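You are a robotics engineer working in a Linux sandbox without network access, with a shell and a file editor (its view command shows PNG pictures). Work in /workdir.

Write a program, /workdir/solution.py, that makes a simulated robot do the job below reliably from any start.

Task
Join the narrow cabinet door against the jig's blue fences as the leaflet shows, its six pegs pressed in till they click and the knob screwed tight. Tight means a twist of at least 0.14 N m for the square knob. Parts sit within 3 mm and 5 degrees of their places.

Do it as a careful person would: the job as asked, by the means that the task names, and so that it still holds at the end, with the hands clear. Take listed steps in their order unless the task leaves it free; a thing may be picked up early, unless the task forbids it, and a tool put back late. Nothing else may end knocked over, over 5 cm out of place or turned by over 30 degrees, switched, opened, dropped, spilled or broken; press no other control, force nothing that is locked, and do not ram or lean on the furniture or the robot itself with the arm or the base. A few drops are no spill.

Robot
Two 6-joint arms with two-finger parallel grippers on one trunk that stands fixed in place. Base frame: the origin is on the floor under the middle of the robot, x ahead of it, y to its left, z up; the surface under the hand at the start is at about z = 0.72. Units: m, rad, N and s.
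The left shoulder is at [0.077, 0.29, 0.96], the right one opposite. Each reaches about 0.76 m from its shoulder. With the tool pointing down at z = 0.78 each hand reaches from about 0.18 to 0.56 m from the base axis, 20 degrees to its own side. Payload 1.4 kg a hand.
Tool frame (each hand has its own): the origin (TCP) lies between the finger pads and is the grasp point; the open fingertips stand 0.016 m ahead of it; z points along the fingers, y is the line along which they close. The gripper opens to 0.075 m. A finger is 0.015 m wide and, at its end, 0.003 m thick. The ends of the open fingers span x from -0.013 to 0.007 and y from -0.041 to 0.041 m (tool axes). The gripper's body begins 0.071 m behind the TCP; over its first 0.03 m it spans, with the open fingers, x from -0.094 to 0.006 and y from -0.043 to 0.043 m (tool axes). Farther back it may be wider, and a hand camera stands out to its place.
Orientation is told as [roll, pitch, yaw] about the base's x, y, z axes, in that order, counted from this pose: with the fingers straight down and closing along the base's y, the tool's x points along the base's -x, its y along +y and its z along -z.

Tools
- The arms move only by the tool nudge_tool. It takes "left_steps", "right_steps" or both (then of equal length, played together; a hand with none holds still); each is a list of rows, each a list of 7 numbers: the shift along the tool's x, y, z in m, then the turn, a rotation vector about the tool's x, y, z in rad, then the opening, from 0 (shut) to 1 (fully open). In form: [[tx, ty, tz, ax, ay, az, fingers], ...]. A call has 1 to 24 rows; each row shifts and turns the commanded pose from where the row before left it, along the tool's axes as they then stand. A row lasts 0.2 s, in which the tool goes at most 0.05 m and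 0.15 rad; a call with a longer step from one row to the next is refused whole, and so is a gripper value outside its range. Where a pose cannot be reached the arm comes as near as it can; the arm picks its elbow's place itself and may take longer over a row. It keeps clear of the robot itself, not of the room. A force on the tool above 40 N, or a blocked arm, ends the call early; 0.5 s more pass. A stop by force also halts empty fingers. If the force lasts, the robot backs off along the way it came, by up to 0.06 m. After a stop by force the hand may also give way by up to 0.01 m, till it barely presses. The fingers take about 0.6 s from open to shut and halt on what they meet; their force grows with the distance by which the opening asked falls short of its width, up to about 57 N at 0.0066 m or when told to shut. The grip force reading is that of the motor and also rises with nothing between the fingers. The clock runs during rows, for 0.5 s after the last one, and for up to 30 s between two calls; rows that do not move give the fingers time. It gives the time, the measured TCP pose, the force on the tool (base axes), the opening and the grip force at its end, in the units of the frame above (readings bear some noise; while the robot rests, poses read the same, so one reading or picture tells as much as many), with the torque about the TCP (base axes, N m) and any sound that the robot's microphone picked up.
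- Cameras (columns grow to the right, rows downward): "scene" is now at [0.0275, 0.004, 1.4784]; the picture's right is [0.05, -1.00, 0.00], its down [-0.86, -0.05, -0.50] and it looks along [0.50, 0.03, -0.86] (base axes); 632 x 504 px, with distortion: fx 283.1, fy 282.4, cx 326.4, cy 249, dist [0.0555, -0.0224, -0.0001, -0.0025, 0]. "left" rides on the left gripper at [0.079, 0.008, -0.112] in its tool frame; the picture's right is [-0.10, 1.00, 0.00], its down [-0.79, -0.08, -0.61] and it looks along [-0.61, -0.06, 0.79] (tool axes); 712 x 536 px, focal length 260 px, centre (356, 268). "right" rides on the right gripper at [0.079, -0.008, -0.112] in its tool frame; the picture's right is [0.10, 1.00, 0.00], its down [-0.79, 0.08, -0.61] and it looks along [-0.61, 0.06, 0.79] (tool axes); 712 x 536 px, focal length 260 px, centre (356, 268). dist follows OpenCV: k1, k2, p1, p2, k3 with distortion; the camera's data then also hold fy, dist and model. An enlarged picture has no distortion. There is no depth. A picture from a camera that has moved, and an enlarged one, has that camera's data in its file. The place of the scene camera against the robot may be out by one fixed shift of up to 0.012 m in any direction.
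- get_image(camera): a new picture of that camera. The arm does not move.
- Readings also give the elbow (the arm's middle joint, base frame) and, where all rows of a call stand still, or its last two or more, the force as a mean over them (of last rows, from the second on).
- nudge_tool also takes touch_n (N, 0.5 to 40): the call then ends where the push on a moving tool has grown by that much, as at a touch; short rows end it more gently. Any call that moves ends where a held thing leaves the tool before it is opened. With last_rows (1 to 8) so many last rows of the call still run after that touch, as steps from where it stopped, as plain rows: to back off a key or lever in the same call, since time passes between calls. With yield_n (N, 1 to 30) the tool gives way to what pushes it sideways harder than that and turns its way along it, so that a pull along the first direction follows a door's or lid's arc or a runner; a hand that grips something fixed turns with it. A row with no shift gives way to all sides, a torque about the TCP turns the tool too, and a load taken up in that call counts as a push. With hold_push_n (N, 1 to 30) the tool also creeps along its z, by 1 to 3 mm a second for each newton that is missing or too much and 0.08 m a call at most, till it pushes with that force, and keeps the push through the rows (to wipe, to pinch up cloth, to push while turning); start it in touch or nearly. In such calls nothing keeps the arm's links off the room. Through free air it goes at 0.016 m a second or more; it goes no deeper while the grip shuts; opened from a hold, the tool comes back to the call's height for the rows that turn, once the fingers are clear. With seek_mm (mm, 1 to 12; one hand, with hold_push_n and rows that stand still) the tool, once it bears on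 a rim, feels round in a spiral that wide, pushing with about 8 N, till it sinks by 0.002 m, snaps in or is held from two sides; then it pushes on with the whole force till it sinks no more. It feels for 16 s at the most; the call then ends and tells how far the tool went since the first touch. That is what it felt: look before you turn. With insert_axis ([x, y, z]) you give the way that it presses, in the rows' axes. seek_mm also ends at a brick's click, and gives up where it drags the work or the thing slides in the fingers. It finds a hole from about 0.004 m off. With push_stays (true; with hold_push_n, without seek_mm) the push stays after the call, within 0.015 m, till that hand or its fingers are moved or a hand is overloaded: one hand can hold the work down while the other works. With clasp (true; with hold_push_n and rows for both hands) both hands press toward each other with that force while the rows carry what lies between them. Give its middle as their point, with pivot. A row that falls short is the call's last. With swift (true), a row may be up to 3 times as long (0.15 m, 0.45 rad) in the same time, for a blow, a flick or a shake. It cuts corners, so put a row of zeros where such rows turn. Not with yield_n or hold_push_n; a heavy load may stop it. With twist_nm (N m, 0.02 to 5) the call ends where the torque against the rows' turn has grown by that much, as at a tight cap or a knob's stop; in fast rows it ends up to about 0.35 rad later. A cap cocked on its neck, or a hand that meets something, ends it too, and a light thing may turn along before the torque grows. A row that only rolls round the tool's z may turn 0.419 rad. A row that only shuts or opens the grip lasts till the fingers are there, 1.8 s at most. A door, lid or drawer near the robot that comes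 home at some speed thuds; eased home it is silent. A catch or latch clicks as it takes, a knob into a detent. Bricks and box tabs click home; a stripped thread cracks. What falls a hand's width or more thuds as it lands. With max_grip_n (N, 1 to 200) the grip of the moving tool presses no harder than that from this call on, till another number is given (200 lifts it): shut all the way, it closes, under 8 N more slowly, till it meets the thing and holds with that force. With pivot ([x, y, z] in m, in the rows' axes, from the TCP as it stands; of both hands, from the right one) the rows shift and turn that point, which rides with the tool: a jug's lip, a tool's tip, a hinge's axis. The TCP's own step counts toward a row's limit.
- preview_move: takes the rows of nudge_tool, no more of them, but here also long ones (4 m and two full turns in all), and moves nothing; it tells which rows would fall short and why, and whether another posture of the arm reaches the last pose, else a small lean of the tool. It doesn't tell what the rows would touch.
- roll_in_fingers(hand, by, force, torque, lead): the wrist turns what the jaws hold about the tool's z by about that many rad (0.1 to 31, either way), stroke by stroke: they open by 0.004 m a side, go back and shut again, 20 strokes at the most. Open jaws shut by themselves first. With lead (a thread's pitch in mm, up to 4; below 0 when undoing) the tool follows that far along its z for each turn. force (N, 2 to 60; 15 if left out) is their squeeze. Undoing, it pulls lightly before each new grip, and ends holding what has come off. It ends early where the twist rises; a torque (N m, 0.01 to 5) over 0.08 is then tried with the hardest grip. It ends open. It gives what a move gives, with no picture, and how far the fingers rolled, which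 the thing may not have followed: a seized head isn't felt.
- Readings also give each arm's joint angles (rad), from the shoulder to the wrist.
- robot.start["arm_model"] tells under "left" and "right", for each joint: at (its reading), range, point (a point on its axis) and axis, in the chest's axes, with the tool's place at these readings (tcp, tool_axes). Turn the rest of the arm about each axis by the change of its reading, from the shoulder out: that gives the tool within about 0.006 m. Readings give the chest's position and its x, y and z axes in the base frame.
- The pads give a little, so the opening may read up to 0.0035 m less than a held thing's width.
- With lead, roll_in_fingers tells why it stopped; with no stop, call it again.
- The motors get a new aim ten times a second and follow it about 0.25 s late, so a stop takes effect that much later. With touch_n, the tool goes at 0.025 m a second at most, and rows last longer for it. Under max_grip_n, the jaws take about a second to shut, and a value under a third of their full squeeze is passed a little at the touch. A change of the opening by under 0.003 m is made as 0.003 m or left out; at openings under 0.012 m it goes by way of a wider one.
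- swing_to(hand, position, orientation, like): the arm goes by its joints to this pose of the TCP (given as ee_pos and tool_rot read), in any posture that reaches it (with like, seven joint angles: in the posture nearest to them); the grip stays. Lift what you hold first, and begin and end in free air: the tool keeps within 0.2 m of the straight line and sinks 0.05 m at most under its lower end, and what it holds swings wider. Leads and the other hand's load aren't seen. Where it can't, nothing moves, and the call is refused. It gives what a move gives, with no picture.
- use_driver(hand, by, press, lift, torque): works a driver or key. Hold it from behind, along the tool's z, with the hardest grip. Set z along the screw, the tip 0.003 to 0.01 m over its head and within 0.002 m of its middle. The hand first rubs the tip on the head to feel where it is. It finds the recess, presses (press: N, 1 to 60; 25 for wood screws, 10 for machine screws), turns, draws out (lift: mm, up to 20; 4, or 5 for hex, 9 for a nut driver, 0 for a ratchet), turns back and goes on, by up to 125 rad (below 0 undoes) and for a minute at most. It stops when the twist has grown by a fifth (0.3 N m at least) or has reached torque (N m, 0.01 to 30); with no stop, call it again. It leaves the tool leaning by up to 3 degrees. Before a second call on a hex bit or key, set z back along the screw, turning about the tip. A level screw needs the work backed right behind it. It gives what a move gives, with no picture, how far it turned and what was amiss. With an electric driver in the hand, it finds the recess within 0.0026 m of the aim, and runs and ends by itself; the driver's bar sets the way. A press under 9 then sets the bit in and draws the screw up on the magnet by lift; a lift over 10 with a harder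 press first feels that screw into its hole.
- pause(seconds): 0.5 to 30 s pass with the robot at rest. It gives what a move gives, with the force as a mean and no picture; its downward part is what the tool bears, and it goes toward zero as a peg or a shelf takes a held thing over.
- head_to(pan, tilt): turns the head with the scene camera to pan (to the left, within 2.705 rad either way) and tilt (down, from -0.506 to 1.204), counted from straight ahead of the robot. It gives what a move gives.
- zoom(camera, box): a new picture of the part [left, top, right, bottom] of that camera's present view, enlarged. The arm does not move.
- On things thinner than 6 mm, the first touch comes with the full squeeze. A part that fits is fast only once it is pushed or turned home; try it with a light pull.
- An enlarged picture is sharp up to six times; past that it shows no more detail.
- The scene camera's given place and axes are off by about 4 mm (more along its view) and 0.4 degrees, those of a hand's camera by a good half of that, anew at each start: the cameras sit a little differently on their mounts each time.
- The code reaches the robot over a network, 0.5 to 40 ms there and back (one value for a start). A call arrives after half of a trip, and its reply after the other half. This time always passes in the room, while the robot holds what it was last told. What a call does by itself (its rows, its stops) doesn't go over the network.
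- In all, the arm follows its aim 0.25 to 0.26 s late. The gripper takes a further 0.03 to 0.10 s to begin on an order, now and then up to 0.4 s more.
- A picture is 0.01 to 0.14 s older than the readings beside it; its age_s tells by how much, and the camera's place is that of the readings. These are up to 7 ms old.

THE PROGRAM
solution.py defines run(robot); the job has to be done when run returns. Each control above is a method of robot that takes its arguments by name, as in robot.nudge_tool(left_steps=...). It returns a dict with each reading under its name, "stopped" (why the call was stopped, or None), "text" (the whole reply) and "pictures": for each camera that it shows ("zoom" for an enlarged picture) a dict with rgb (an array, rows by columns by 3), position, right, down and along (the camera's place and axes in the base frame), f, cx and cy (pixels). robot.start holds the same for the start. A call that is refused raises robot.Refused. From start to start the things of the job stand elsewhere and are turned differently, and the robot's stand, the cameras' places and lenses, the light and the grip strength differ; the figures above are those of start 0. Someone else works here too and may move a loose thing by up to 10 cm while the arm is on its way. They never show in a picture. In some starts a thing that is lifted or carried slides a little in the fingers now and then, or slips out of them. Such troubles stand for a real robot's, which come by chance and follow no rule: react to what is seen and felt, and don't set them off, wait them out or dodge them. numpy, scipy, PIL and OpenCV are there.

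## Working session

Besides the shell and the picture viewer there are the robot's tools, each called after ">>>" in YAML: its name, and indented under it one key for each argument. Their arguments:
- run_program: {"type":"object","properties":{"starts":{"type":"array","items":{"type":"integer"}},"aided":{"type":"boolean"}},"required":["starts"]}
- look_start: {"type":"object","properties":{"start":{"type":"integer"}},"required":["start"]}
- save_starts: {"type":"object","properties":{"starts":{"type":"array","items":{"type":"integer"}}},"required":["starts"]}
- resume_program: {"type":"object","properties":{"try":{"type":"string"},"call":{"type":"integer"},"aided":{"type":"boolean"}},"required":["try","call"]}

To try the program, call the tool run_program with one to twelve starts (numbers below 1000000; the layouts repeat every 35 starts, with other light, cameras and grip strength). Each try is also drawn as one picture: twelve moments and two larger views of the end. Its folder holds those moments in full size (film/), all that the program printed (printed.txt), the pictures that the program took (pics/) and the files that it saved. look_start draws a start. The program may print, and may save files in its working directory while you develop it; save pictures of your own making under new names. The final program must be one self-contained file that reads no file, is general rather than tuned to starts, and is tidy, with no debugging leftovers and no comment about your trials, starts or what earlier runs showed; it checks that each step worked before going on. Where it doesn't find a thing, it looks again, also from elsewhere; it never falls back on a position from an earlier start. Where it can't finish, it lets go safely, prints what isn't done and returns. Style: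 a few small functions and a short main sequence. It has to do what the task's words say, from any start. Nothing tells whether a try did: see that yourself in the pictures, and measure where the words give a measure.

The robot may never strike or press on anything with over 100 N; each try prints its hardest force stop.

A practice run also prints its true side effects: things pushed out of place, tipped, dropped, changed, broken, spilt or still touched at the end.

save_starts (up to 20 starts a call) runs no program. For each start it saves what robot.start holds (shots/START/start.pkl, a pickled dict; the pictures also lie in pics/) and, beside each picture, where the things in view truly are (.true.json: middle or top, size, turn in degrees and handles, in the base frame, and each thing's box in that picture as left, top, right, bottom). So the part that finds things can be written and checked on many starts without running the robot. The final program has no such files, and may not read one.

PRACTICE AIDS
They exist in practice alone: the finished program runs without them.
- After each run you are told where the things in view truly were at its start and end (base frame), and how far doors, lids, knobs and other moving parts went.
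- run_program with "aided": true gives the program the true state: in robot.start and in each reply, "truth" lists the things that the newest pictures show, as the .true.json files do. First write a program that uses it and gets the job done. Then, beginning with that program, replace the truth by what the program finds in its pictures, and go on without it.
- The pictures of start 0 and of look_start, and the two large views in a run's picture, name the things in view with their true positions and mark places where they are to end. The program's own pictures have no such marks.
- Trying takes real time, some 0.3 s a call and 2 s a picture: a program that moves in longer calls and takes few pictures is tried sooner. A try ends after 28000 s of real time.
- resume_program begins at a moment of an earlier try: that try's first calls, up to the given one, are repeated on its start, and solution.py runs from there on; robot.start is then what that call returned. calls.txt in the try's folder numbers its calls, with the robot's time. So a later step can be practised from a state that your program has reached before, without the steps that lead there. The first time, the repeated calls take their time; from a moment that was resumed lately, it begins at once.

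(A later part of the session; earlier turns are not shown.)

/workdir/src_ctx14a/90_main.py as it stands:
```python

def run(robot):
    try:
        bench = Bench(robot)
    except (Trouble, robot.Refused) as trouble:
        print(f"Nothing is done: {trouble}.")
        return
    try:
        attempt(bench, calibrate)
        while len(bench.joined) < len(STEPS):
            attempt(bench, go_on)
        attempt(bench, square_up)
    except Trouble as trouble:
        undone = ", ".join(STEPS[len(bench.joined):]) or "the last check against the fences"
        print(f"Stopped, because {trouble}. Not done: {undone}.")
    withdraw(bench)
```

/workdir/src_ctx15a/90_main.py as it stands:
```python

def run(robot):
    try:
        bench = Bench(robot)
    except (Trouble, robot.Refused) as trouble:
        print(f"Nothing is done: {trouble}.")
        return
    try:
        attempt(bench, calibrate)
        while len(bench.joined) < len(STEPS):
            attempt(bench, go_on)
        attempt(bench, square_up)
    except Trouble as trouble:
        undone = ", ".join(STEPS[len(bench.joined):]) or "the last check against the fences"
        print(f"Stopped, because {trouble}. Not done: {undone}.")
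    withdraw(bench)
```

View /workdir/tmp/a.png

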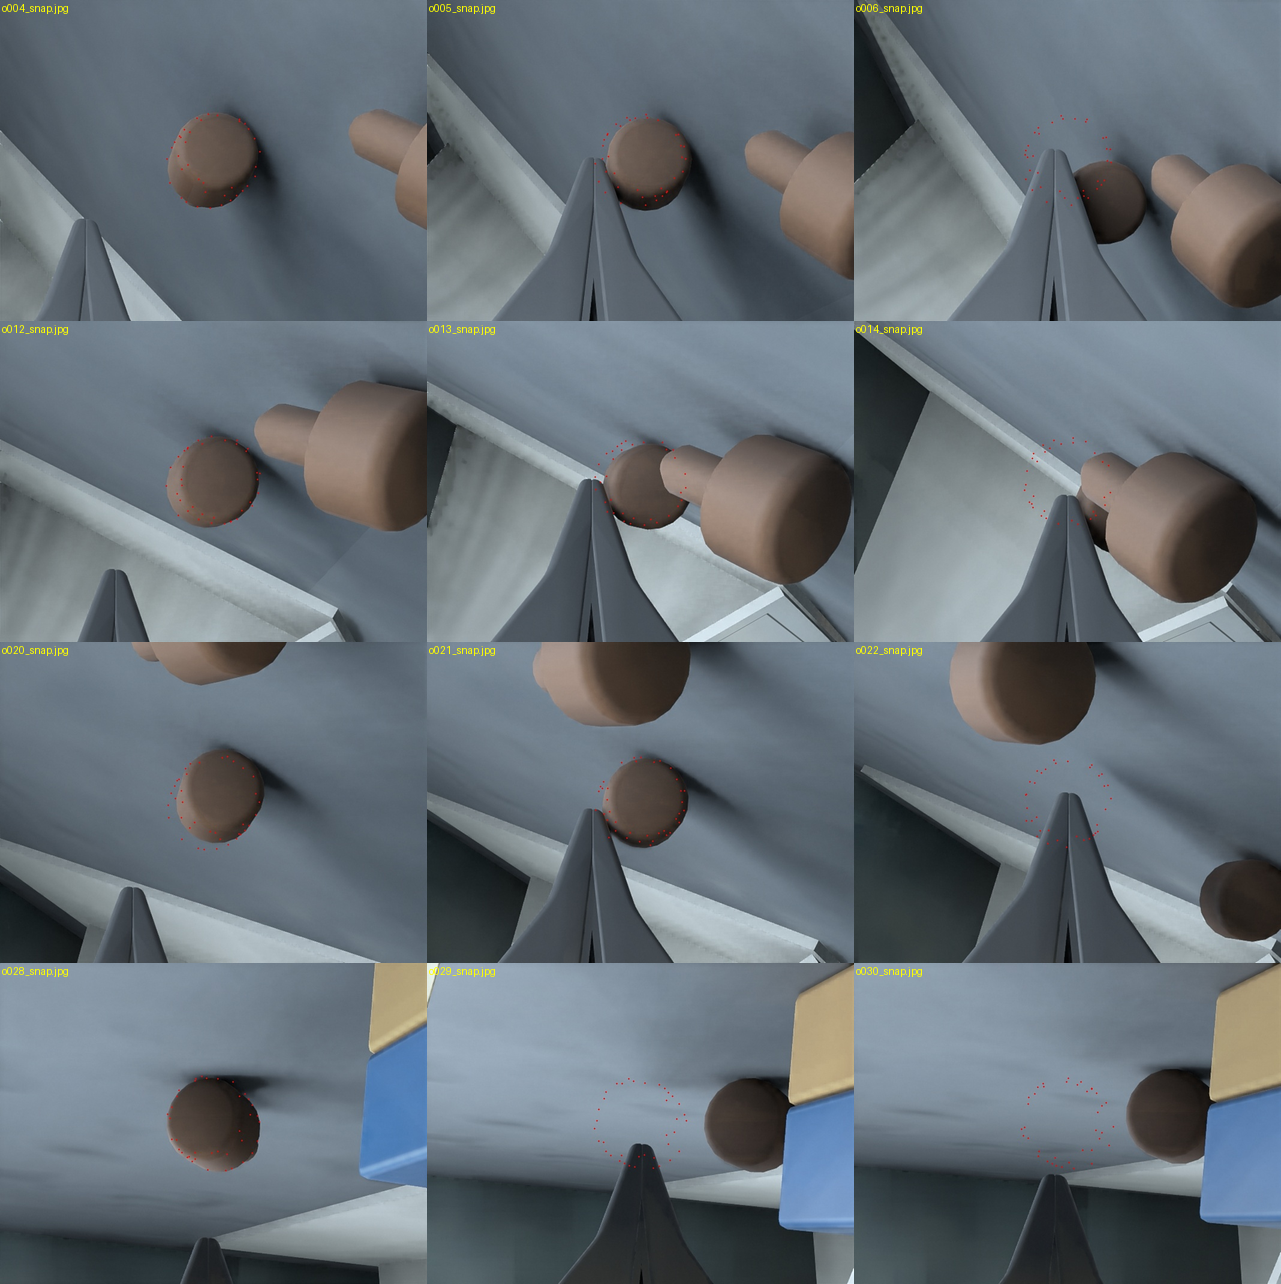

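```bash
cd /workdir && wc -l src/*.py && cat src/60_carry.py
```

```text
    95 src/00_head.py
   144 src/10_shapes.py
   215 src/20_fit.py
   354 src/30_find.py
   324 src/40_arm.py
   342 src/50_bench.py
   485 src/60_carry.py
   167 src/70_frame.py
    97 src/80_pegs.py
    82 src/85_knob.py
    57 src/89_work.py
    16 src/90_main.py
  2378 total

# ---------------------------------------------------------------- picking up and putting down

HOVER = 0.035
SQUEEZE = 35
RESTS = {"peg": [on_side(0.007)], "knob": [np.eye(4), on_side(0.015)]}
TILTS = np.r_[-40, -37, -33, -28, -20:41:10, 45, 50, 54] * DEG
Grip = namedtuple("Grip", "hold opening cost square")


@functools.cache
def pinch(tilt, depth):
    """A point of the pad near its tip and this high above its lowest corner, from the tool's origin."""
    axes = tool_axes(0, tilt)
    corners = np.array([(x, 0, z) for x, z in TIP_SIDES]) @ axes.T / 1000
    level = corners[:, 2].min() + depth
    back, front = sorted((a + (b - a) * (level - a[2]) / (b[2] - a[2]) for a, b in zip(corners, np.roll(corners, 1, 0))
                          if (a[2] < level) != (b[2] < level)), key=lambda end: end @ axes[:, 2])
    return front + (back - front) * min(0.5, 0.007 / norm(back - front))


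def hand_at(point, across, tilt, depth):
    """The hand with its pads at the point, closing along the line across, and tilted about that line."""
    ahead = np.cross(across, UP) / norm(across[:2])
    axes = np.c_[ahead, across, np.cross(ahead, across)]
    return pose(point - axes @ pinch(tilt, depth), axes @ tool_axes(0, tilt))


def level_line(yaw):
    return np.array([np.cos(yaw), np.sin(yaw), 0])


def on_head(thing):
    return thing.kind == "peg" and thing.pose[2, 2] < -0.93


def lies_on_door(peg):
    return peg.place[2] > DOOR_TOP - 0.003 and abs(peg.pose[2, 2]) <= 0.93


def peg_spots(peg):
    """Where the fingers may meet a peg: point, the line along which they close, its width, the pads' depth, a cost.

    Standing pegs are taken first, while holes within the same arm's reach are left.
    """
    upright = peg.pose[2, 2]
    if abs(upright) > 0.93:
        return [(peg.place + 0.001 * UP, level_line(k * 15 * DEG), 0.014, 0.004, -4 * upright) for k in range(24)]
    lines = [level_line(np.arctan2(peg.pose[0, 2], -peg.pose[1, 2]) + k * 15 * DEG) for k in range(24)]
    spots = [(apply(peg.pose, (0, 0, 0.0036)), lines[k], 0.014, 0.0056, 0) for k in (0, 12)]
    if abs(upright) < 0.25:
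        skewed = [k for k in range(24) if 0 < abs(wrap(k, 12)) < 5]
        spots += [(apply(peg.pose, (0, 0, -0.006)), lines[k], 0.022, 0.0056, 12) for k in (6, 18)]
        spots += [(peg.place, lines[k], 0.018, 0.0056, 14 + wrap(k, 12) ** 2) for k in skewed]
    if lies_on_door(peg) or upright < -0.25:
        depths = (0.0045, 0.003, 0.0015, 0.0005)
        spots += [(peg.place, lines[k], 0.014, depth, 22 - 2500 * depth) for k in (0, 12) for depth in depths]
    return spots


def part_spots(part):
    """The same for the other things; one that does not lie flat may also be taken with less of the pads."""
    spots = {"stile": [((0, y, 0.01), 0, 0.042, 0.007, abs(y) * 40) for y in (0, -0.025, 0.025, -0.06, 0.06)],
             "panel": [((0, y, 0.01), 0, 0.058, 0.0075, abs(y) * 30) for y in (0, -0.02, 0.02)],
             "rail": [((0, 0, 0.01), 90, 0.04, 0.007, 0), ((0, 0, 0.0165), 0, 0.046, 0.003, 7)],
             "knob": [((0, 0, 0.021), yaw, 0.03, 0.007, 0) for yaw in (0, 90)]}[part.kind.split()[-1]]
    skews = (0,) if part.kind in ("stile", "panel") else (0, -15, 15, -30, 30)
    return [(apply(part.pose, point), part.pose[:3, :3] @ level_line((yaw + flip + skew) * DEG),
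             width + abs(skew) / 2000, depth - less, cost + (skew != 0) * 15 + abs(skew) / 5 + 1000 * less)
            for point, yaw, width, depth, cost in spots for flip in (0, 180) for skew in skews
            for less in ((0,) if lies_flat(part.pose) or depth < 0.005 else (0, 0.004))]


def grips_of(thing):
    """All grips of the thing. Those that close square on it give a hold that is known well enough for joining it."""
    back, (spots, play) = inverse(thing.pose), (peg_spots, 0.007) if thing.kind == "peg" else (part_spots, 0.011)
    tilts = TILTS[np.abs(TILTS - 0.1) > 0.4] if on_head(thing) else TILTS
    wary = 6 if thing.kind != "peg" else 30 * lies_on_door(thing)
    return [Grip(back @ hand_at(point, across, tilt, depth), width + play,
                 cost + (tilt - 0.3) ** 2 / 2 + wary * max(0, abs(tilt) - 0.6), cost < 10)
            for point, across, width, depth, cost in spots(thing) if abs(across[2]) < 0.7 for tilt in tilts]


def strain(bench, arm, tools, opening, ignore):
    """A cost for having the hand at each of these poses: endless out of reach or in collision."""
    costs = np.full(len(tools), np.inf)
    wrists = apply(tools, [(-0.044, 0, -0.19)])[:, 0]
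    some = np.flatnonzero((norm(wrists - arm.pivots[0]) < 0.64) & (tools[:, 2, 2] < -0.4) & (tools[:, 2, 0] < 0.67))
    if len(some):
        q, miss = arm.solve(tools[some])
        some, q = some[miss < 3e-4], q[miss < 3e-4]
    if len(some):
        above, miss = arm.solve(shifted(tools[some], (HOVER + 0.01) * UP), q, 6)
        some, q, above = some[miss < 3e-4], q[miss < 3e-4], above[miss < 3e-4]
    if len(some):
        slack = np.minimum(q - arm.limits[0], arm.limits[1] - q)
        wide = [clearance(shifted(tools[some], lift * UP), *hand_points(opening), bench.furniture) - 0.003
                for lift in (0, HOVER + 0.01)]
        wide += [plate_gaps(arm, q), plate_gaps(arm, above)]
        gaps = np.minimum(bench.room(tools[some], opening, ignore), np.min(wide, 0) / 6)
        costs[some] = np.where(gaps > 0, 4 * np.exp(-slack / 0.12).sum(1) + 12 * np.exp(-gaps.clip(0) / 0.001), np.inf)
    return costs


def strains(bench, arm, thing, grips, places):
    """The strain of each grip (rows) with the thing at each place (columns)."""
    costs = np.full((len(grips), len(places)), np.inf)
    for opening in {grip.opening for grip in grips}:
        rows = [k for k, grip in enumerate(grips) if grip.opening == opening]
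        tools = places[None] @ np.array([grips[k].hold for k in rows])[:, None]
        costs[rows] = strain(bench, arm, tools.reshape(-1, 4, 4), opening, [thing]).reshape(len(rows), -1)
        costs[rows] += bench.wariness(arm, tools)
    return costs


def squared(kind, hold):
    """The hold once the shut fingers have turned the thing square to them; a peg's is then told from above."""
    across = np.arctan2(hold[1, 1], hold[0, 1])
    if kind != "peg":
        return flat(0, 0, 0, -wrap(across, np.pi / 2)) @ hold
    hold = flat(0, 0, 0, np.pi / 2 - across) @ hold
    return hold if hold[0, 2] < 0 else flat(0, 0, 0, np.pi) @ hold


def leaning(kind, hold):
    """A peg that this hold can't lay flat is let go leaning, and topples: that pose, told from the lying one."""
    if kind != "peg":
        return np.eye(4)
    leans = pose(axes=turn(np.outer((0, 15, -15, 30, -28, 45, 55), (0, DEG, 0))))
    tools = on_side(0.0) @ leans @ hold
    lean = leans[((tools[:, 2, 2] < -0.55) & (tools[:, 2, 0] < 0.65)).argmax()]
    return shifted(lean, (-0.007 - apply(lean, SHAPES["peg"].skin)[:, 0].min(), 0, 0))


class Route:
    """Ways to bring a thing of some kind to one of the goals, if need be by putting it down and taking it anew."""

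    def __init__(self, bench, kind, goals, goal_costs=0.0):
        self.bench, self.kind, self.goals = bench, kind, np.array(goals)
        self.goal_costs = goal_costs + bench.whim * RANDOM.random(len(goals))

    def to_goals(self, arm, thing, grips):
        costs = np.full((len(grips), len(self.goals)), np.inf)
        square = [k for k, grip in enumerate(grips) if grip.square]
        costs[square] = strains(self.bench, arm, thing, [grips[k] for k in square], self.goals)
        others = [other for other in self.bench.loose if other is not thing and other.kind != "holder"]
        return costs + np.where(clearance(self.goals, thing.shape.skin, 0.0, others) > 0.001, self.goal_costs, np.inf)

    def stops(self, thing):
        """Free places on the table and on the jig's board, and for each what it costs to go on from there."""
        options = [self.stops_at(thing, rest) for rest in RESTS.get(self.kind, [np.eye(4)])]
        return [np.concatenate(column) for column in zip(*options)]

    def stops_at(self, thing, rest):
        bench = self.bench
        spots = [(x, y, TABLE) for x in np.arange(max(bench.front + 0.02, 0.25), bench.jig.place[0] - 0.03, 0.04)
                 for y in np.arange(-0.2, min(0.21, bench.left - 0.08), 0.05)]
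        places = np.array([flat(*spot, yaw) @ rest for spot in spots for yaw in np.arange(12) * 30 * DEG])
        places = places[clearance(places, thing.shape.skin, 0.0, bench.things_but(thing) + bench.furniture) > 0.018]
        if self.kind not in ("peg", "stile"):
            more = np.array([bench.jig.pose @ flat(-0.115, y, BOARD - TABLE, yaw) @ rest
                             for y in np.arange(-0.32, -0.07, 0.04) for yaw in np.arange(12) * 30 * DEG])
            gaps = clearance(more, thing.shape.skin, 0.0, bench.things_but(thing, bench.jig))
            places = np.vstack([places, more[gaps > 0.012]])
        if not len(places):
            raise Trouble("there is no room to put anything down")
        grips, onward = grips_of(Thing(self.kind, flat(0, 0, TABLE) @ rest)), np.full(len(places), np.inf)
        for arm in bench.arms:
            costs = self.to_goals(arm, thing, grips).min(1) + [grip.cost for grip in grips]
            best = [k for k in np.argsort(costs)[:8] if costs[k] < np.inf]
            if best:
                there = strains(bench, arm, thing, [grips[k] for k in best], places) + costs[best, None]
                onward = np.minimum(onward, there.min(0))
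        return places, np.minimum(onward, 100 + 50 * norm(places[:, :2, 3] - (0.33, 0)))

    def first_grip(self, things):
        """The arm, the one of these things and the grip that begin the easiest way."""
        options = []
        for thing, arm in itertools.product(things, self.bench.arms):
            grips = grips_of(thing)
            costs = strains(self.bench, arm, thing, grips, thing.pose[None])[:, 0] + [grip.cost for grip in grips]
            costs += self.bench.whim * RANDOM.random(len(costs))
            best = [k for k in np.argsort(costs)[:40] if costs[k] < np.inf]
            grips = [self.as_held(grips[k]) for k in best], [grips[k] for k in best]
            if best:
                options.append((arm, thing, *grips, costs[best], self.to_goals(arm, thing, grips[0]).min(1)))
        if not options:
            return None
        if min((costs + onward).min() for *_, costs, onward in options) > 18:
            places, onward = self.stops(options[0][1])
            places, onward = places[np.argsort(onward)[:120]], np.sort(onward)[:120]
            for arm, thing, held, _, _, direct in options:
                laid = [grip._replace(hold=leaning(self.kind, grip.hold) @ grip.hold) for grip in held[:12]]
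                by_stop = (strains(self.bench, arm, thing, laid, places) + onward).min(1) + 10
                direct[:12] = np.minimum(direct[:12], by_stop)
        arm, thing, _, grips, costs, onward = min(options, key=lambda o: (o[4] + o[5].clip(max=999)).min())
        debug("plan", self.kind, arm.side, (costs + onward.clip(max=999)).min(), costs[(costs + onward.clip(max=999)).argmin()])
        return arm, thing, grips[(costs + onward.clip(max=999)).argmin()]

    def as_held(self, grip):
        if self.kind == "peg" and not grip.square:
            return grip
        return grip._replace(hold=squared(self.kind, grip.hold), square=True)

    def fetch(self):
        """Gives the arm that then holds such a thing, and the goal that it reaches best."""
        for _ in range(10):
            things = self.bench.choice(self.kind)
            first = self.first_grip(things)
            if first is None:
                draw_out(self.bench, things[0])
            if first is None or not pick(self.bench, *first):
                continue
            arm, thing, grip = first
            held = [self.as_held(grip)._replace(hold=arm.hold)]
            costs = self.to_goals(arm, thing, held)[0]
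            if costs.min() < 18:
                return arm, self.goals[costs.argmin()]
            places, onward = self.stops(thing)
            places = places @ leaning(self.kind, arm.hold)
            onward = onward + strains(self.bench, arm, thing, held, shifted(places, 0.002 * UP))[0]
            if costs.min() < onward.min() + 10:
                return arm, self.goals[costs.argmin()]
            put_down(self.bench, arm, places[onward.argmin()] if onward.min() < np.inf else arm.origin)
        raise Trouble(f"the {self.kind} could not be brought into reach")


def fingertip_at(point, axes, past):
    """The hand with the lowest edge of its shut fingers at the point; one that lies over reaches past it."""
    spots = np.vstack([FINGER_POINTS, FINGER_POINTS * (1, -1, 1)]) @ axes.T
    return pose(point - spots[spots[:, 2] < spots[:, 2].min() + 0.0003].mean(0) + past * axes[:, 2] * (1, 1, 0), axes)


def fingertip_along(bench, thing, point, way):
    """The arm and its easiest poses for drawing a fingertip from the point along the way, perhaps straightening up."""
    angles = np.array([(yaw, tilt, roll, rise) for yaw in range(-90, 91, 15) for tilt in np.arange(-37.5, 61, 7.5)
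                       for roll, rise in [(0, 21), (0, -14), *((roll, 0) for roll in range(-90, 91, 30))]]) * DEG
    past = 0.006 * (thing.kind == "peg" and not on_head(thing))
    tools = np.array([[fingertip_at(point + share * way, tool_axes(yaw, tilt + share * rise, roll), past)
                       for share in (0, 0.5, 1)] for yaw, tilt, roll, rise in angles])

    def costs_for(arm):
        costs = strain(bench, arm, tools[:, 0], 0.0, [])
        some = costs < np.inf
        costs[some] += strain(bench, arm, tools[some, 1:].reshape(-1, 4, 4), 0.0, [thing]).reshape(-1, 2).sum(1)
        costs = costs / 3 + np.abs(angles) @ (0, 2, 2, 8) + 2 * (arm is not bench.active)
        return costs + bench.wariness(arm, tools[:, 0])

    arm, best = bench.easiest(costs_for)
    return arm, tools[best]


def ways_out(bench, thing):
    """Shifts that would bring the thing to where a grip reaches it; the best first."""
    radii, toll = ((0.012, 0.03, 0.05, 0.07, 0.09), 150) if thing.kind == "peg" else ((0.03, 0.05, 0.07, 0.09), 20)
    ways = np.vstack([ring(radius, 0, corners=12)[1:] for radius in radii])
    starts = np.array([flat(*thing.place, np.arctan2(y, x)) @ on_side(0.002) if on_head(thing) else thing.pose
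                       for x, y, _ in ways])
    others, room = bench.things_but(thing) + bench.furniture, (0.25 * norm(ways)).clip(max=0.01)
    free = np.all([clearance(shifted(starts, share * ways), thing.shape.skin, 0.0, others) > share * room
                   for share in (0.3, 0.6, 1)], 0)
    grips = [grip for grip in grips_of(Thing(thing.kind, starts[0])) if grip.cost < 17]
    costs = np.min([strains(bench, arm, thing, grips, shifted(starts, ways)) for arm in bench.arms], 0)
    costs = (costs + [[grip.cost / 2] for grip in grips]).min(0)
    costs = np.where(free, costs + toll * norm(ways) + bench.whim * RANDOM.random(len(ways)), np.inf)
    return [ways[k] for k in np.argsort(costs)[:4] if costs[k] < np.inf]


def touch_beside(thing, way, gap, depth):
    """Where a fingertip starts that pushes the thing this way at this depth below its top, and the fingertip's way."""
    along = way / norm(way)
    line = top_of(thing) - depth * UP - np.outer(np.arange(0, 0.2, 0.001), along)
    edge = line[(thing.shape.distance(apply(inverse(thing.pose), line)) > 0).argmax()]
    return edge - gap * along, way + gap * along


def touch_above(thing, way, ahead):
    """The same for a fingertip that drags the thing by its top."""
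    return top_of(thing) + 0.003 * UP + ahead * way / norm(way), way


def top_of(thing):
    stud = 0.012 * (thing.kind == "knob rail")
    return np.r_[thing.place[:2], apply(thing.pose, thing.shape.skin)[:, 2].max() - stud]


def touches(thing, ways):
    """How a fingertip may move the thing: where it starts, its way, and how hard it presses down; the surest first.

    It topples a peg that is on its head, rolls a lying one, and pushes a part from behind or drags it by its top.
    """
    if on_head(thing):
        return [(*touch_beside(thing, 0.016 * way / norm(way), 0.012, 0.005), 0) for way in ways]
    if thing.kind == "peg":
        return [(*touch_above(thing, 0.014 * way / norm(way), -0.003), 4) for way in ways]
    if thing.kind == "knob":
        return [(*touch_above(thing, way, -0.006), 9) for way in ways]
    return ([(*touch_beside(thing, way, gap, 0.01), 0) for gap in (0.005, 0.012) for way in ways]
            + [(*touch_above(thing, way, ahead), 9) for ahead in (-0.012, 0.012) for way in ways])


def draw_out(bench, thing):
    """Moves a thing that no grip reaches with a fingertip, and looks where it has got to."""
    for point, way, push in touches(thing, ways_out(bench, thing)):
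        with contextlib.suppress(Trouble):
            arm, tools = fingertip_along(bench, thing, point, way)
            break
    else:
        raise Trouble(f"the {thing.kind} can't be taken")
    planned, arm.opening, bench.focus = thing.pose, 0.0, thing
    bench.travel(arm, in_sight(bench, arm, thing, shifted(tools[0], HOVER * UP)))
    find_again(bench, arm, thing)
    if norm(thing.place - planned[:3, 3]) > 0.008 or abs(thing.pose[2, 2] - planned[2, 2]) > 0.5:
        return
    if thing.kind == "peg":
        look_closely(bench, arm, thing, shifted(tools[0], thing.place - planned[:3, 3]))
    lower(arm, shifted(tools[0], thing.place - planned[:3, 3]), force=4, tolerance=0.0007, beyond=0.008 * (push > 0))
    tools = shifted(tools, -arm.miss(tools[0]))
    if push:
        arm.drag(tools[1:], push)
    else:
        arm.move(*tools[1:], pace=0.15, touch_n=12)
    debug("drawn", arm.side, thing.kind, push, way * 1000, round(np.arccos(-tools[0][2, 2]) / DEG), arm.miss(tools[-1]) * 1000, arm.force)
    thing.pose = shifted(thing.pose, (way - arm.miss(tools[-1])) * (0.6, 0.6, 0))
    arm.rise(HOVER)
    if thing.kind == "peg":
        find_again(bench, arm, thing)
    else:
        bench.survey()


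def lower(arm, target, point=(0, 0, 0), force=8, tolerance=0.001, beyond=0.0):
    """Straight down till a point that rides on the tool is where the target has it; the last of the way slowly."""
    if not arm.move(shifted(target, 0.007 * UP), pace=0.3, touch_n=16):
        raise Trouble("the hand met something on its way down")
    arm.creep(apply(target, point) - beyond * UP, point, force, tolerance)


def pick(bench, arm, thing, grip):
    """Takes the thing and lifts it; tells False if a close look shows that it lies otherwise than planned."""
    planned = hover(bench, arm, thing, grip)
    find_again(bench, arm, thing)
    change = twist_to(planned, thing.pose @ grip.hold)
    if norm(change[:3]) > 0.008 or norm(change[3:]) > 0.25:
        return False
    close_on(bench, arm, thing, grip)
    arm.origin = arm.pose @ inverse(arm.hold)
    arm.rise(0.018)
    check_hold(arm)
    return True


def hover(bench, arm, thing, grip):
    """Brings the open hand over the grip, high enough for its camera to see the thing."""
    arm.opening, bench.focus = min(0.075, grip.opening + 0.016 * (thing.kind == "peg")), thing
    bench.travel(arm, in_sight(bench, arm, thing, shifted(thing.pose @ grip.hold, (HOVER + 0.01) * UP)))
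    return thing.pose @ grip.hold


def in_sight(bench, arm, thing, tool):
    """The tool's pose, raised if need be till nothing is between its camera and the thing."""
    eye, middle = (tool @ arm.mount)[:3, 3], thing.place + (0.001 if thing.kind == "peg" else 0.015) * UP
    for lift in np.arange(0, 0.1, 0.015):
        if not hidden(middle[None], eye + lift * UP, bench.things_but(thing))[0]:
            return shifted(tool, lift * UP)
    return tool


def look_closely(bench, arm, peg, tool):
    """Measures the peg once more from just above this pose of the hand."""
    lower(arm, shifted(tool, 0.008 * UP))
    bench.look(arm, peg, sliding(0.001, 0.05 * (abs(peg.pose[2, 2]) < 0.93)), apply(peg.pose, peg.shape.points))


def reach_round(bench, arm, thing, grip, further):
    """Lowers the open fingers round the thing, so much further than the grip has it."""
    target = thing.pose @ grip.hold
    gaps = [bench.room(target[None], grip.opening + extra, [thing])[0] for extra in (0, 0.005, 0.01)]
    arm.opening = min(0.075, grip.opening + 0.005 * (np.array(gaps[1:]) > min(gaps[0], 0.002) - 1e-4).sum())
    arm.move(shifted(target, 0.025 * (UP - target[2, 1] * target[:3, 1])))
    if thing.kind == "peg":
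        look_closely(bench, arm, thing, target)
        target = shifted(thing.pose @ grip.hold, further * target[:3, 2] * (1, 1, 0))
        arm.creep(target[:3, 3], force=4.5)
    else:
        lower(arm, target)
    debug("grasp", arm, thing, target)
    if norm(arm.miss(target)) > 0.004:
        raise Trouble(f"the fingers don't get round the {thing.kind}")
    if arm.force[2] > 4.5:
        arm.ease()


def close_on(bench, arm, thing, grip):
    """Shuts the fingers on the thing; softly first, since a hard grip that misses a peg shoots it away."""
    for further in (0, 0.004, 0.006):
        reach_round(bench, arm, thing, grip, further)
        if thing.kind == "peg" or not grip.square:
            arm.grip(0.0, max_grip_n=5)
        debug("nipped", arm.width * 1000)
        if arm.width > 0.01 and not arm.stopped:
            break
        arm.grip(grip.opening + 0.016)
        arm.rise(HOVER)
        find_again(bench, arm, thing)
    else:
        raise Trouble(f"the fingers don't get hold of the {thing.kind}")
    arm.grip(0.0, max_grip_n=SQUEEZE)
    arm.held, arm.hold, arm.origin = thing, inverse(thing.pose) @ arm.pose, None
    jammed = arm.width > np.ptp(thing.shape.solids[0], axis=0).max() + 0.001
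    if (thing.kind != "peg" or grip.square) and not jammed:
        arm.hold = squared(thing.kind, arm.hold)
    if thing.kind != "peg":
        thing.pose = arm.pose @ inverse(arm.hold)
    arm.hold = arm.hold @ pose((0, inverse(arm.hold)[1, 3] - inverse(grip.hold)[1, 3], 0))


def find_again(bench, arm, thing, doubt=0.003):
    """Makes the thing's pose exact with the hand's camera."""
    if thing.kind == "peg":
        return find_peg_again(bench, arm, thing)
    root = sliding(doubt, 0.8 * doubt / thing.shape.radius) if lies_flat(thing.pose) else tumbling(thing, 0.7 * doubt)
    if bench.look(arm, thing, root) < 0.5:
        raise Trouble(f"the {thing.kind} is not where it was")


def find_peg_again(bench, arm, peg):
    bench.look(arm)
    view = Overview(bench.picture, arm.pose @ arm.mount, gripper_things(arm.pose, arm.width))
    seen = view.peg_near(peg.pose, [thing for thing in bench.things if thing is not peg])
    debug("peg", view, peg, seen)
    if seen.match < 0.5:
        return find_outline(bench, arm, peg)
    if seen.pose[2, 2] * peg.pose[2, 2] > 0.93:
        seen.pose = pose(seen.place, peg.pose[:3, :3])
    peg.pose = seen.pose


def find_outline(bench, arm, peg):
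    """Against the light a peg has no colour, but its outline shows."""
    close = peg.place + ring(0.02, 0)
    if bench.look(arm, peg, sliding(0.003, 0.25 * (abs(peg.pose[2, 2]) < 0.93)), close) < 0.65:
        raise Trouble("the peg is not where it was")


def check_hold(arm):
    """Sees how the thing sits in the fingers, and whether it has slid down. A peg is too small to show its distance."""
    if arm.width < 0.003:
        arm.lose()
    thing = Thing(arm.held.kind, inverse(arm.hold))
    picture = arm.picture(apply(arm.pose @ thing.pose, thing.shape.points), 0.008)
    fingers, down = gripper_things(np.eye(4), arm.width), np.r_[-arm.pose[2, :3], 0, 0, 0]
    loose = min(0.03, 0.001 / thing.shape.radius)
    root = spread(0.001, 0.0005, 0.001, 0.4 * loose, max(0.025, loose), max(0.015, 0.5 * loose))
    if thing.kind == "peg":
        sight = (thing.place - arm.mount[:3, 3]) / norm(thing.place - arm.mount[:3, 3])
        root[:3] -= 0.9 * np.outer(sight, sight @ root[:3])
    scales = np.array([1, 2, 2, 3, 3, 4, 6])
    fits = [Fit([picture], np.eye(4), arm.mount, FIXED, [(thing, np.c_[root * scale, down * 0.001 * (scale - 1)])],
                fingers).search().refine() for scale in scales]
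    unlikely = 0.01 * scales + (0.12 if thing.kind == "peg" else 0.03) * (scales > 1)
    fit = fits[np.argmax([fit.matches[0] for fit in fits] - unlikely)]
    debug("hold", fit, arm, thing)
    if fit.matches[0] > 0.55:
        arm.hold = inverse(fit.poses()[1])


def put_down(bench, arm, goal):
    thing = arm.held
    bench.travel(arm, shifted(goal @ arm.hold, (HOVER - 0.01) * UP))
    check_hold(arm)
    bench.look(arm)
    target, middle = goal @ arm.hold, inverse(arm.hold)[:3, 3]
    lower(arm, target, middle, 3, beyond=0.005)
    debug("put", arm, thing, goal)
    if arm.miss(target, middle)[2] < -0.01:
        raise Trouble(f"something is under the {thing.kind}")
    thing.pose = shifted(goal, -arm.miss(target, middle) * (1, 1, 0))
    let_go(arm)


def let_go(arm):
    arm.grip(arm.width + 0.008)
    arm.held = arm.origin = None
    arm.rise(HOVER)
```

```bash
cd /workdir && cat exp/e15.py && cat exp/util.py && cat build.py
```

```text
import os
SNAP={}
def snap(b,arm,name):
    peg=SNAP['peg']; pic=arm.picture(apply(peg.pose,peg.shape.points),0.02); im=pic.rgb.copy()
    f=Fit([pic],arm.pose,arm.mount,FIXED,[(peg,FIXED)])
    for w in f.project(pic,f.visible())[0][::3]: cv2.circle(im,(int(w[0]),int(w[1])),1,(255,0,0),-1)
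    tr=[t for t in LAST.get('truth',[]) if 'peg' in t['name'] and 'holder' not in t['name'] and norm(np.subtract(t['centre'][:2],peg.place[:2]))<.06]
    tip=apply(arm.pose,np.vstack([FINGER_POINTS,FINGER_POINTS*(1,-1,1)])); tip=tip[tip[:,2].argmin()]
    log('SNAP',name,save('snap',im),'peg',(peg.place*1000).round(1),'axis',round(np.arctan2(peg.pose[1,2],peg.pose[0,2])/DEG),'true',[((np.array(t['centre'])*1000).round(1).tolist(),t['yaw']) for t in tr],'tip',(tip*1000).round(1),arm.force)
LAST={}
_g=Counted.__getattr__
def _ga(s,n):
    f=_g(s,n)
    def g(**k):
        r=f(**k)
        if r.get('truth'): LAST['truth']=r['truth']
        return r
    return g
Counted.__getattr__=_ga
_drag=Arm.drag
def drag(self,targets,push):
    T=self.pose; log('hand z',T[:3,2],'y',T[:3,1],'q',self.q)
    snap(SNAP['b'],self,'down'); _drag(self,targets,push); snap(SNAP['b'],self,'dragged')
Arm.drag=drag
_lc=look_closely
def look_closely(b,arm,peg,tool):
    _lc(b,arm,peg,tool); snap(b,arm,'above')
def run(robot):
    t0=time.time()
    try:
        b=restore(robot,CP); SNAP['b']=b
        peg=max((t for t in b.loose if t.kind=='peg'),key=lambda t:norm(t.place[:2]-(.06,-.3))); SNAP['peg']=peg
        b.loose=[t for t in b.loose if t.kind!='peg' or t is peg or norm(t.place-peg.place)>.09]
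        for k in range(8):
            r=Route(b,'peg',[flat(.52,.11,.76,a*15*DEG) for a in range(24)]); first=r.first_grip([peg])
            log('R',norm(peg.place[:2]-(.06,-.3)),first is not None)
            if first:
                if pick(b,*first): print('picked',k); break
            else: draw_out(b,peg)
    except Exception as e:
        log(traceback.format_exc()); print('FAILED',repr(e))
    dump()
CP='/workdir/runs/051_start193/cp_7.pkl'

import pickle,time,traceback,sys
np.set_printoptions(precision=2,suppress=True,linewidth=200)
def overlay(fit,k=0):
    pic=fit.pictures[k]; im=pic.rgb.copy(); u=fit.project(pic,fit.visible())[0]
    for w in u: cv2.circle(im,(int(w[0]*16),int(w[1]*16)),10,(255,0,0),-1,cv2.LINE_AA,4)
    return im
COUNT=[0]; LOG=[]; CALLS=[0]
def save(name,im):
    COUNT[0]+=1; cv2.imwrite(f'o{COUNT[0]:03d}_{name}.jpg',im[...,::-1]); return COUNT[0]
def mm(t): return np.r_[t[:3]*1000,t[3:]/DEG].round(1)
def log(*a):
    s=f'[{CALLS[0]}] '+' '.join(f'{x:.3f}' if isinstance(x,float) else str(x) for x in a)
    with open('log.txt','a') as f: f.write(s+'\n')
def debug(what,*a):
    if what=='look':
        fit,arm,focus=a; n=save('look',np.hstack([overlay(fit,k) for k in range(len(fit.pictures))])); P=fit.poses()
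        log(f'o{n} look',arm.side,f'{fit.overall:.2f}','arm',mm(twist_to(fit.starts[0],P[0])),*([focus.kind,f'{fit.matches[0]:.2f}',mm(twist_to(fit.starts[1],P[1]))[[0,1,5]]] if focus else []))
    elif what=='inspect':
        fit,part=a; n=save('inspect',overlay(fit)); log(f'o{n} inspect',part.kind,f'{fit.matches[0]:.2f} {fit.overall:.2f}',mm(twist_to(fit.starts[0],fit.poses()[0]))[:3])
    elif what=='press':
        arm,miss=a; log('  press',(miss*1000).round(1),'flex',((arm.bearing((0,0,0))-arm.pose[:3,3])*1000).round(1),arm.force,arm.reply.get('heard',''))
    elif what=='hold':
        fit,arm,thing=a; n=save('hold',overlay(fit)); log(f'o{n} hold',thing.kind,f'{fit.matches[0]:.2f} w{arm.width*1000:.1f}',mm(twist_to(fit.starts[1],fit.poses()[1])))
    elif what=='grasp':
        arm,thing,target=a; log('grasp',arm.side,thing.kind,thing.place.round(3),'tilt',round(np.arcsin(-target[2,0])/DEG),'miss',mm(twist_to(target,arm.pose)),arm.force)
    elif what=='put':
        arm,thing,goal=a; log('put',arm.side,thing.kind,goal[:3,3].round(3),'miss',mm(twist_to(goal,arm.pose@inverse(arm.hold))),arm.force)
    elif what=='peg':
        view,peg,seen=a; f=Fit([view.picture],view.camera,np.eye(4),FIXED,[(seen,FIXED)]); n=save('peg',overlay(f)); log(f'o{n} peg {seen.match:.2f}',mm(twist_to(peg.pose,seen.pose)))
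    elif what=='shift':
        arm,by,before,step=a; log('  shift',(by*1000).round(1),'err',((arm.pose-before)[:3,3]*1000-by*1000).round(1),'dq',(step[:3]*1000).round(0),'q3 %.2f'%arm.q[2],arm.force)
    elif what=='trouble': log('TROUBLE',' < '.join(f.name for f in traceback.extract_tb(sys.exc_info()[2])[::-1]),repr(sys.exc_info()[1]))
    elif what=='fallen': log('fallen',a[1][0][1].kind,[(round(float(s),2),round(float(t.match),2),round(np.arccos(min(1,t.pose[2,2]))/DEG)) for s,t in sorted(a[1],key=lambda o:-o[0])[:3]])
    elif what=='found':
        b,view=a; im=view.picture.rgb.copy()
        for t in b.loose:
            f=Fit([view.picture],view.camera,np.eye(4),FIXED,[(t,FIXED)])
            for w in f.project(view.picture,f.visible())[0]: cv2.circle(im,(int(w[0]*16),int(w[1]*16)),10,(255,0,0),-1,cv2.LINE_AA,4)
        n=save('found',im); log(f'o{n} found, missing',b.missing(),[(t.kind,round(float(t.match),2),round(np.arccos(min(1,t.pose[2,2]))/DEG)) for t in b.loose if t.kind!='peg' and (t.match<.86 or not lies_flat(t.pose))])
        th=lambda t:(t.kind,t.pose)
        pickle.dump(dict(png=cv2.imencode('.png',view.picture.rgb)[1],f=view.picture.f,centre=view.picture.centre,call=CALLS[0],camera=view.camera,jig=b.jig.pose,leaflet=b.leaflet.pose,loose=list(map(th,b.loose)),joined=list(map(th,b.joined)),lost=list(map(th,b.lost))),open(f'found{n:03d}.pkl','wb'))
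    elif what=='pushed': log('pushed',mm(a[1]),a[0].force)
    else: log(what,*a)
REC=[]
_send=Arm.send
def _rec(self,commands,**o):
    q0,c0=self.q,self.command; r=_send(self,commands,**o)
    REC.append(dict(call=CALLS[0],side=self.side,q0=q0,c0=c0,commands=np.array(commands),q=self.q,c=self.command,lead=self.lead,read=self.read,pose=self.pose,o=o,reply={k:v for k,v in self.reply.items() if k!='pictures'},by=sys._getframe(2).f_code.co_name))
    return r
Arm.send=_rec
def dump(): pickle.dump(REC,open('rec.pkl','wb'))
class Counted:
    def __init__(s,r): s.r=r; s.start=r.start; s.Refused=r.Refused
    def __getattr__(s,n):
        f=getattr(s.r,n)
        def g(**k):
            CALLS[0]+=1; r=f(**k)
            extra=[l for l in r['text'].split('\n') if l and not l.startswith(('left_','right_','left joints','right joints','time','chest','head','stops so'))] if n in('nudge_tool','roll_in_fingers','pause','swing_to') else []
            if extra: log('   >',' | '.join(extra)[:400])
            return r
        return g
def checkpoint(b,name):
    b.use(None)
    th=lambda t:(t.kind,t.pose)
    d=dict(start={k:v for k,v in b.robot.start.items() if k!='truth'},jig=b.jig.pose,leaflet=b.leaflet.pose,head=b.head,scene=b.robot.get_image(camera='scene')['pictures']['scene'],front=b.front,left=b.left,loose=list(map(th,b.loose)),joined=list(map(th,b.joined)),
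      active=b.arms.index(b.active) if b.active else None,arms=[{k:getattr(a,k) for k in 'errors covariance q opening read command mount width force taut'.split()} for a in b.arms],calls=0)
    d['calls']=CALLS[0]; pickle.dump(d,open(f'cp_{name}.pkl','wb')); log('CHECKPOINT',name)
def restore(robot,path):
    d=pickle.load(open(path,'rb')); r=Counted(robot); r.start=d['start']; CALLS[0]=d['calls']
    b=Bench.__new__(Bench); b.robot=r; b.arms=[Arm(r,'left'),Arm(r,'right')]
    for a,s in zip(b.arms,d['arms']): a.__dict__.update(s)
    b.jig,b.leaflet=Thing('jig',d['jig']),Thing('leaflet',d['leaflet']); b.scene=Picture(d['scene']); b.head,b.front,b.left=d['head'],d['front'],d['left']
    b.loose,b.joined=[Thing(*t) for t in d['loose']],[Thing(*t) for t in d['joined']]; b.active=None if d['active'] is None else b.arms[d['active']]
    b.lost=[]; b.mishaps=[]
    for t,h in zip(b.joined,[home_of(b,s) for s in SLOTS]+[b.jig.pose@flat(*h,DOOR_TOP-TABLE+.005) for h in HOLES]): t.home=h
    b.focus=None; b.whim=0.0; b.play=DOOR_PLAY if len(b.joined)>=7 else FIXED; b.furnish(); return b
def bare_arms(robot,n):
    now=robot.start; r=Counted(robot); r.start=pickle.load(open(f'/workdir/shots/{n}/start.pkl','rb')); arms=[Arm(r,'left'),Arm(r,'right')]
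    for a in arms: a.note(now); a.command=a.read; a.opening=a.width
    return arms

def stages(b,t0,last=14):
    while len(b.joined)<last:
        attempt(b,go_on); k=len(b.joined); log('DONE',k-1,round(time.time()-t0))
        if k in (7,13): checkpoint(b,str(k))
    if last==14: attempt(b,square_up)
    b.use(None); log('FINAL',[(np.array(offset(b,p,s))*(1000,1000,1/DEG)).round(1).tolist() for p,s in zip(b.joined,SLOTS)])
    print('done')
def inject(chance,kinds,seed):
    """fake slips for practice"""
    rng=np.random.default_rng(seed); follow=Arm.follow
    def fake(self,path,pace,**o):
        if self.held and self.held.kind in kinds and sys._getframe(1).f_code.co_name=='travel' and len(path)>25 and rng.random()<chance:
            k=int(len(path)*rng.uniform(.15,.9)); follow(self,path[:k],pace,**o)
            log('INJECT',self.held.kind,(self.pose@inverse(self.hold))[:3,3].round(3))
            self.grip(self.width+.012); self.grip(0.0); self.swing(self.read); self.lose()
        return follow(self,path,pace,**o)
    Arm.follow=fake
import glob,sys,re
parts=sorted(glob.glob('src/[0-8]*.py'))+(sys.argv[1:] or ['src/90_main.py'])
text='\n'.join(open(f).read() for f in parts)
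if not sys.argv[1:]: text=re.sub(r'(?m)^ +debug\(.*\n','',text); assert 'debug' not in text
open('solution.py','w').write(text)
```

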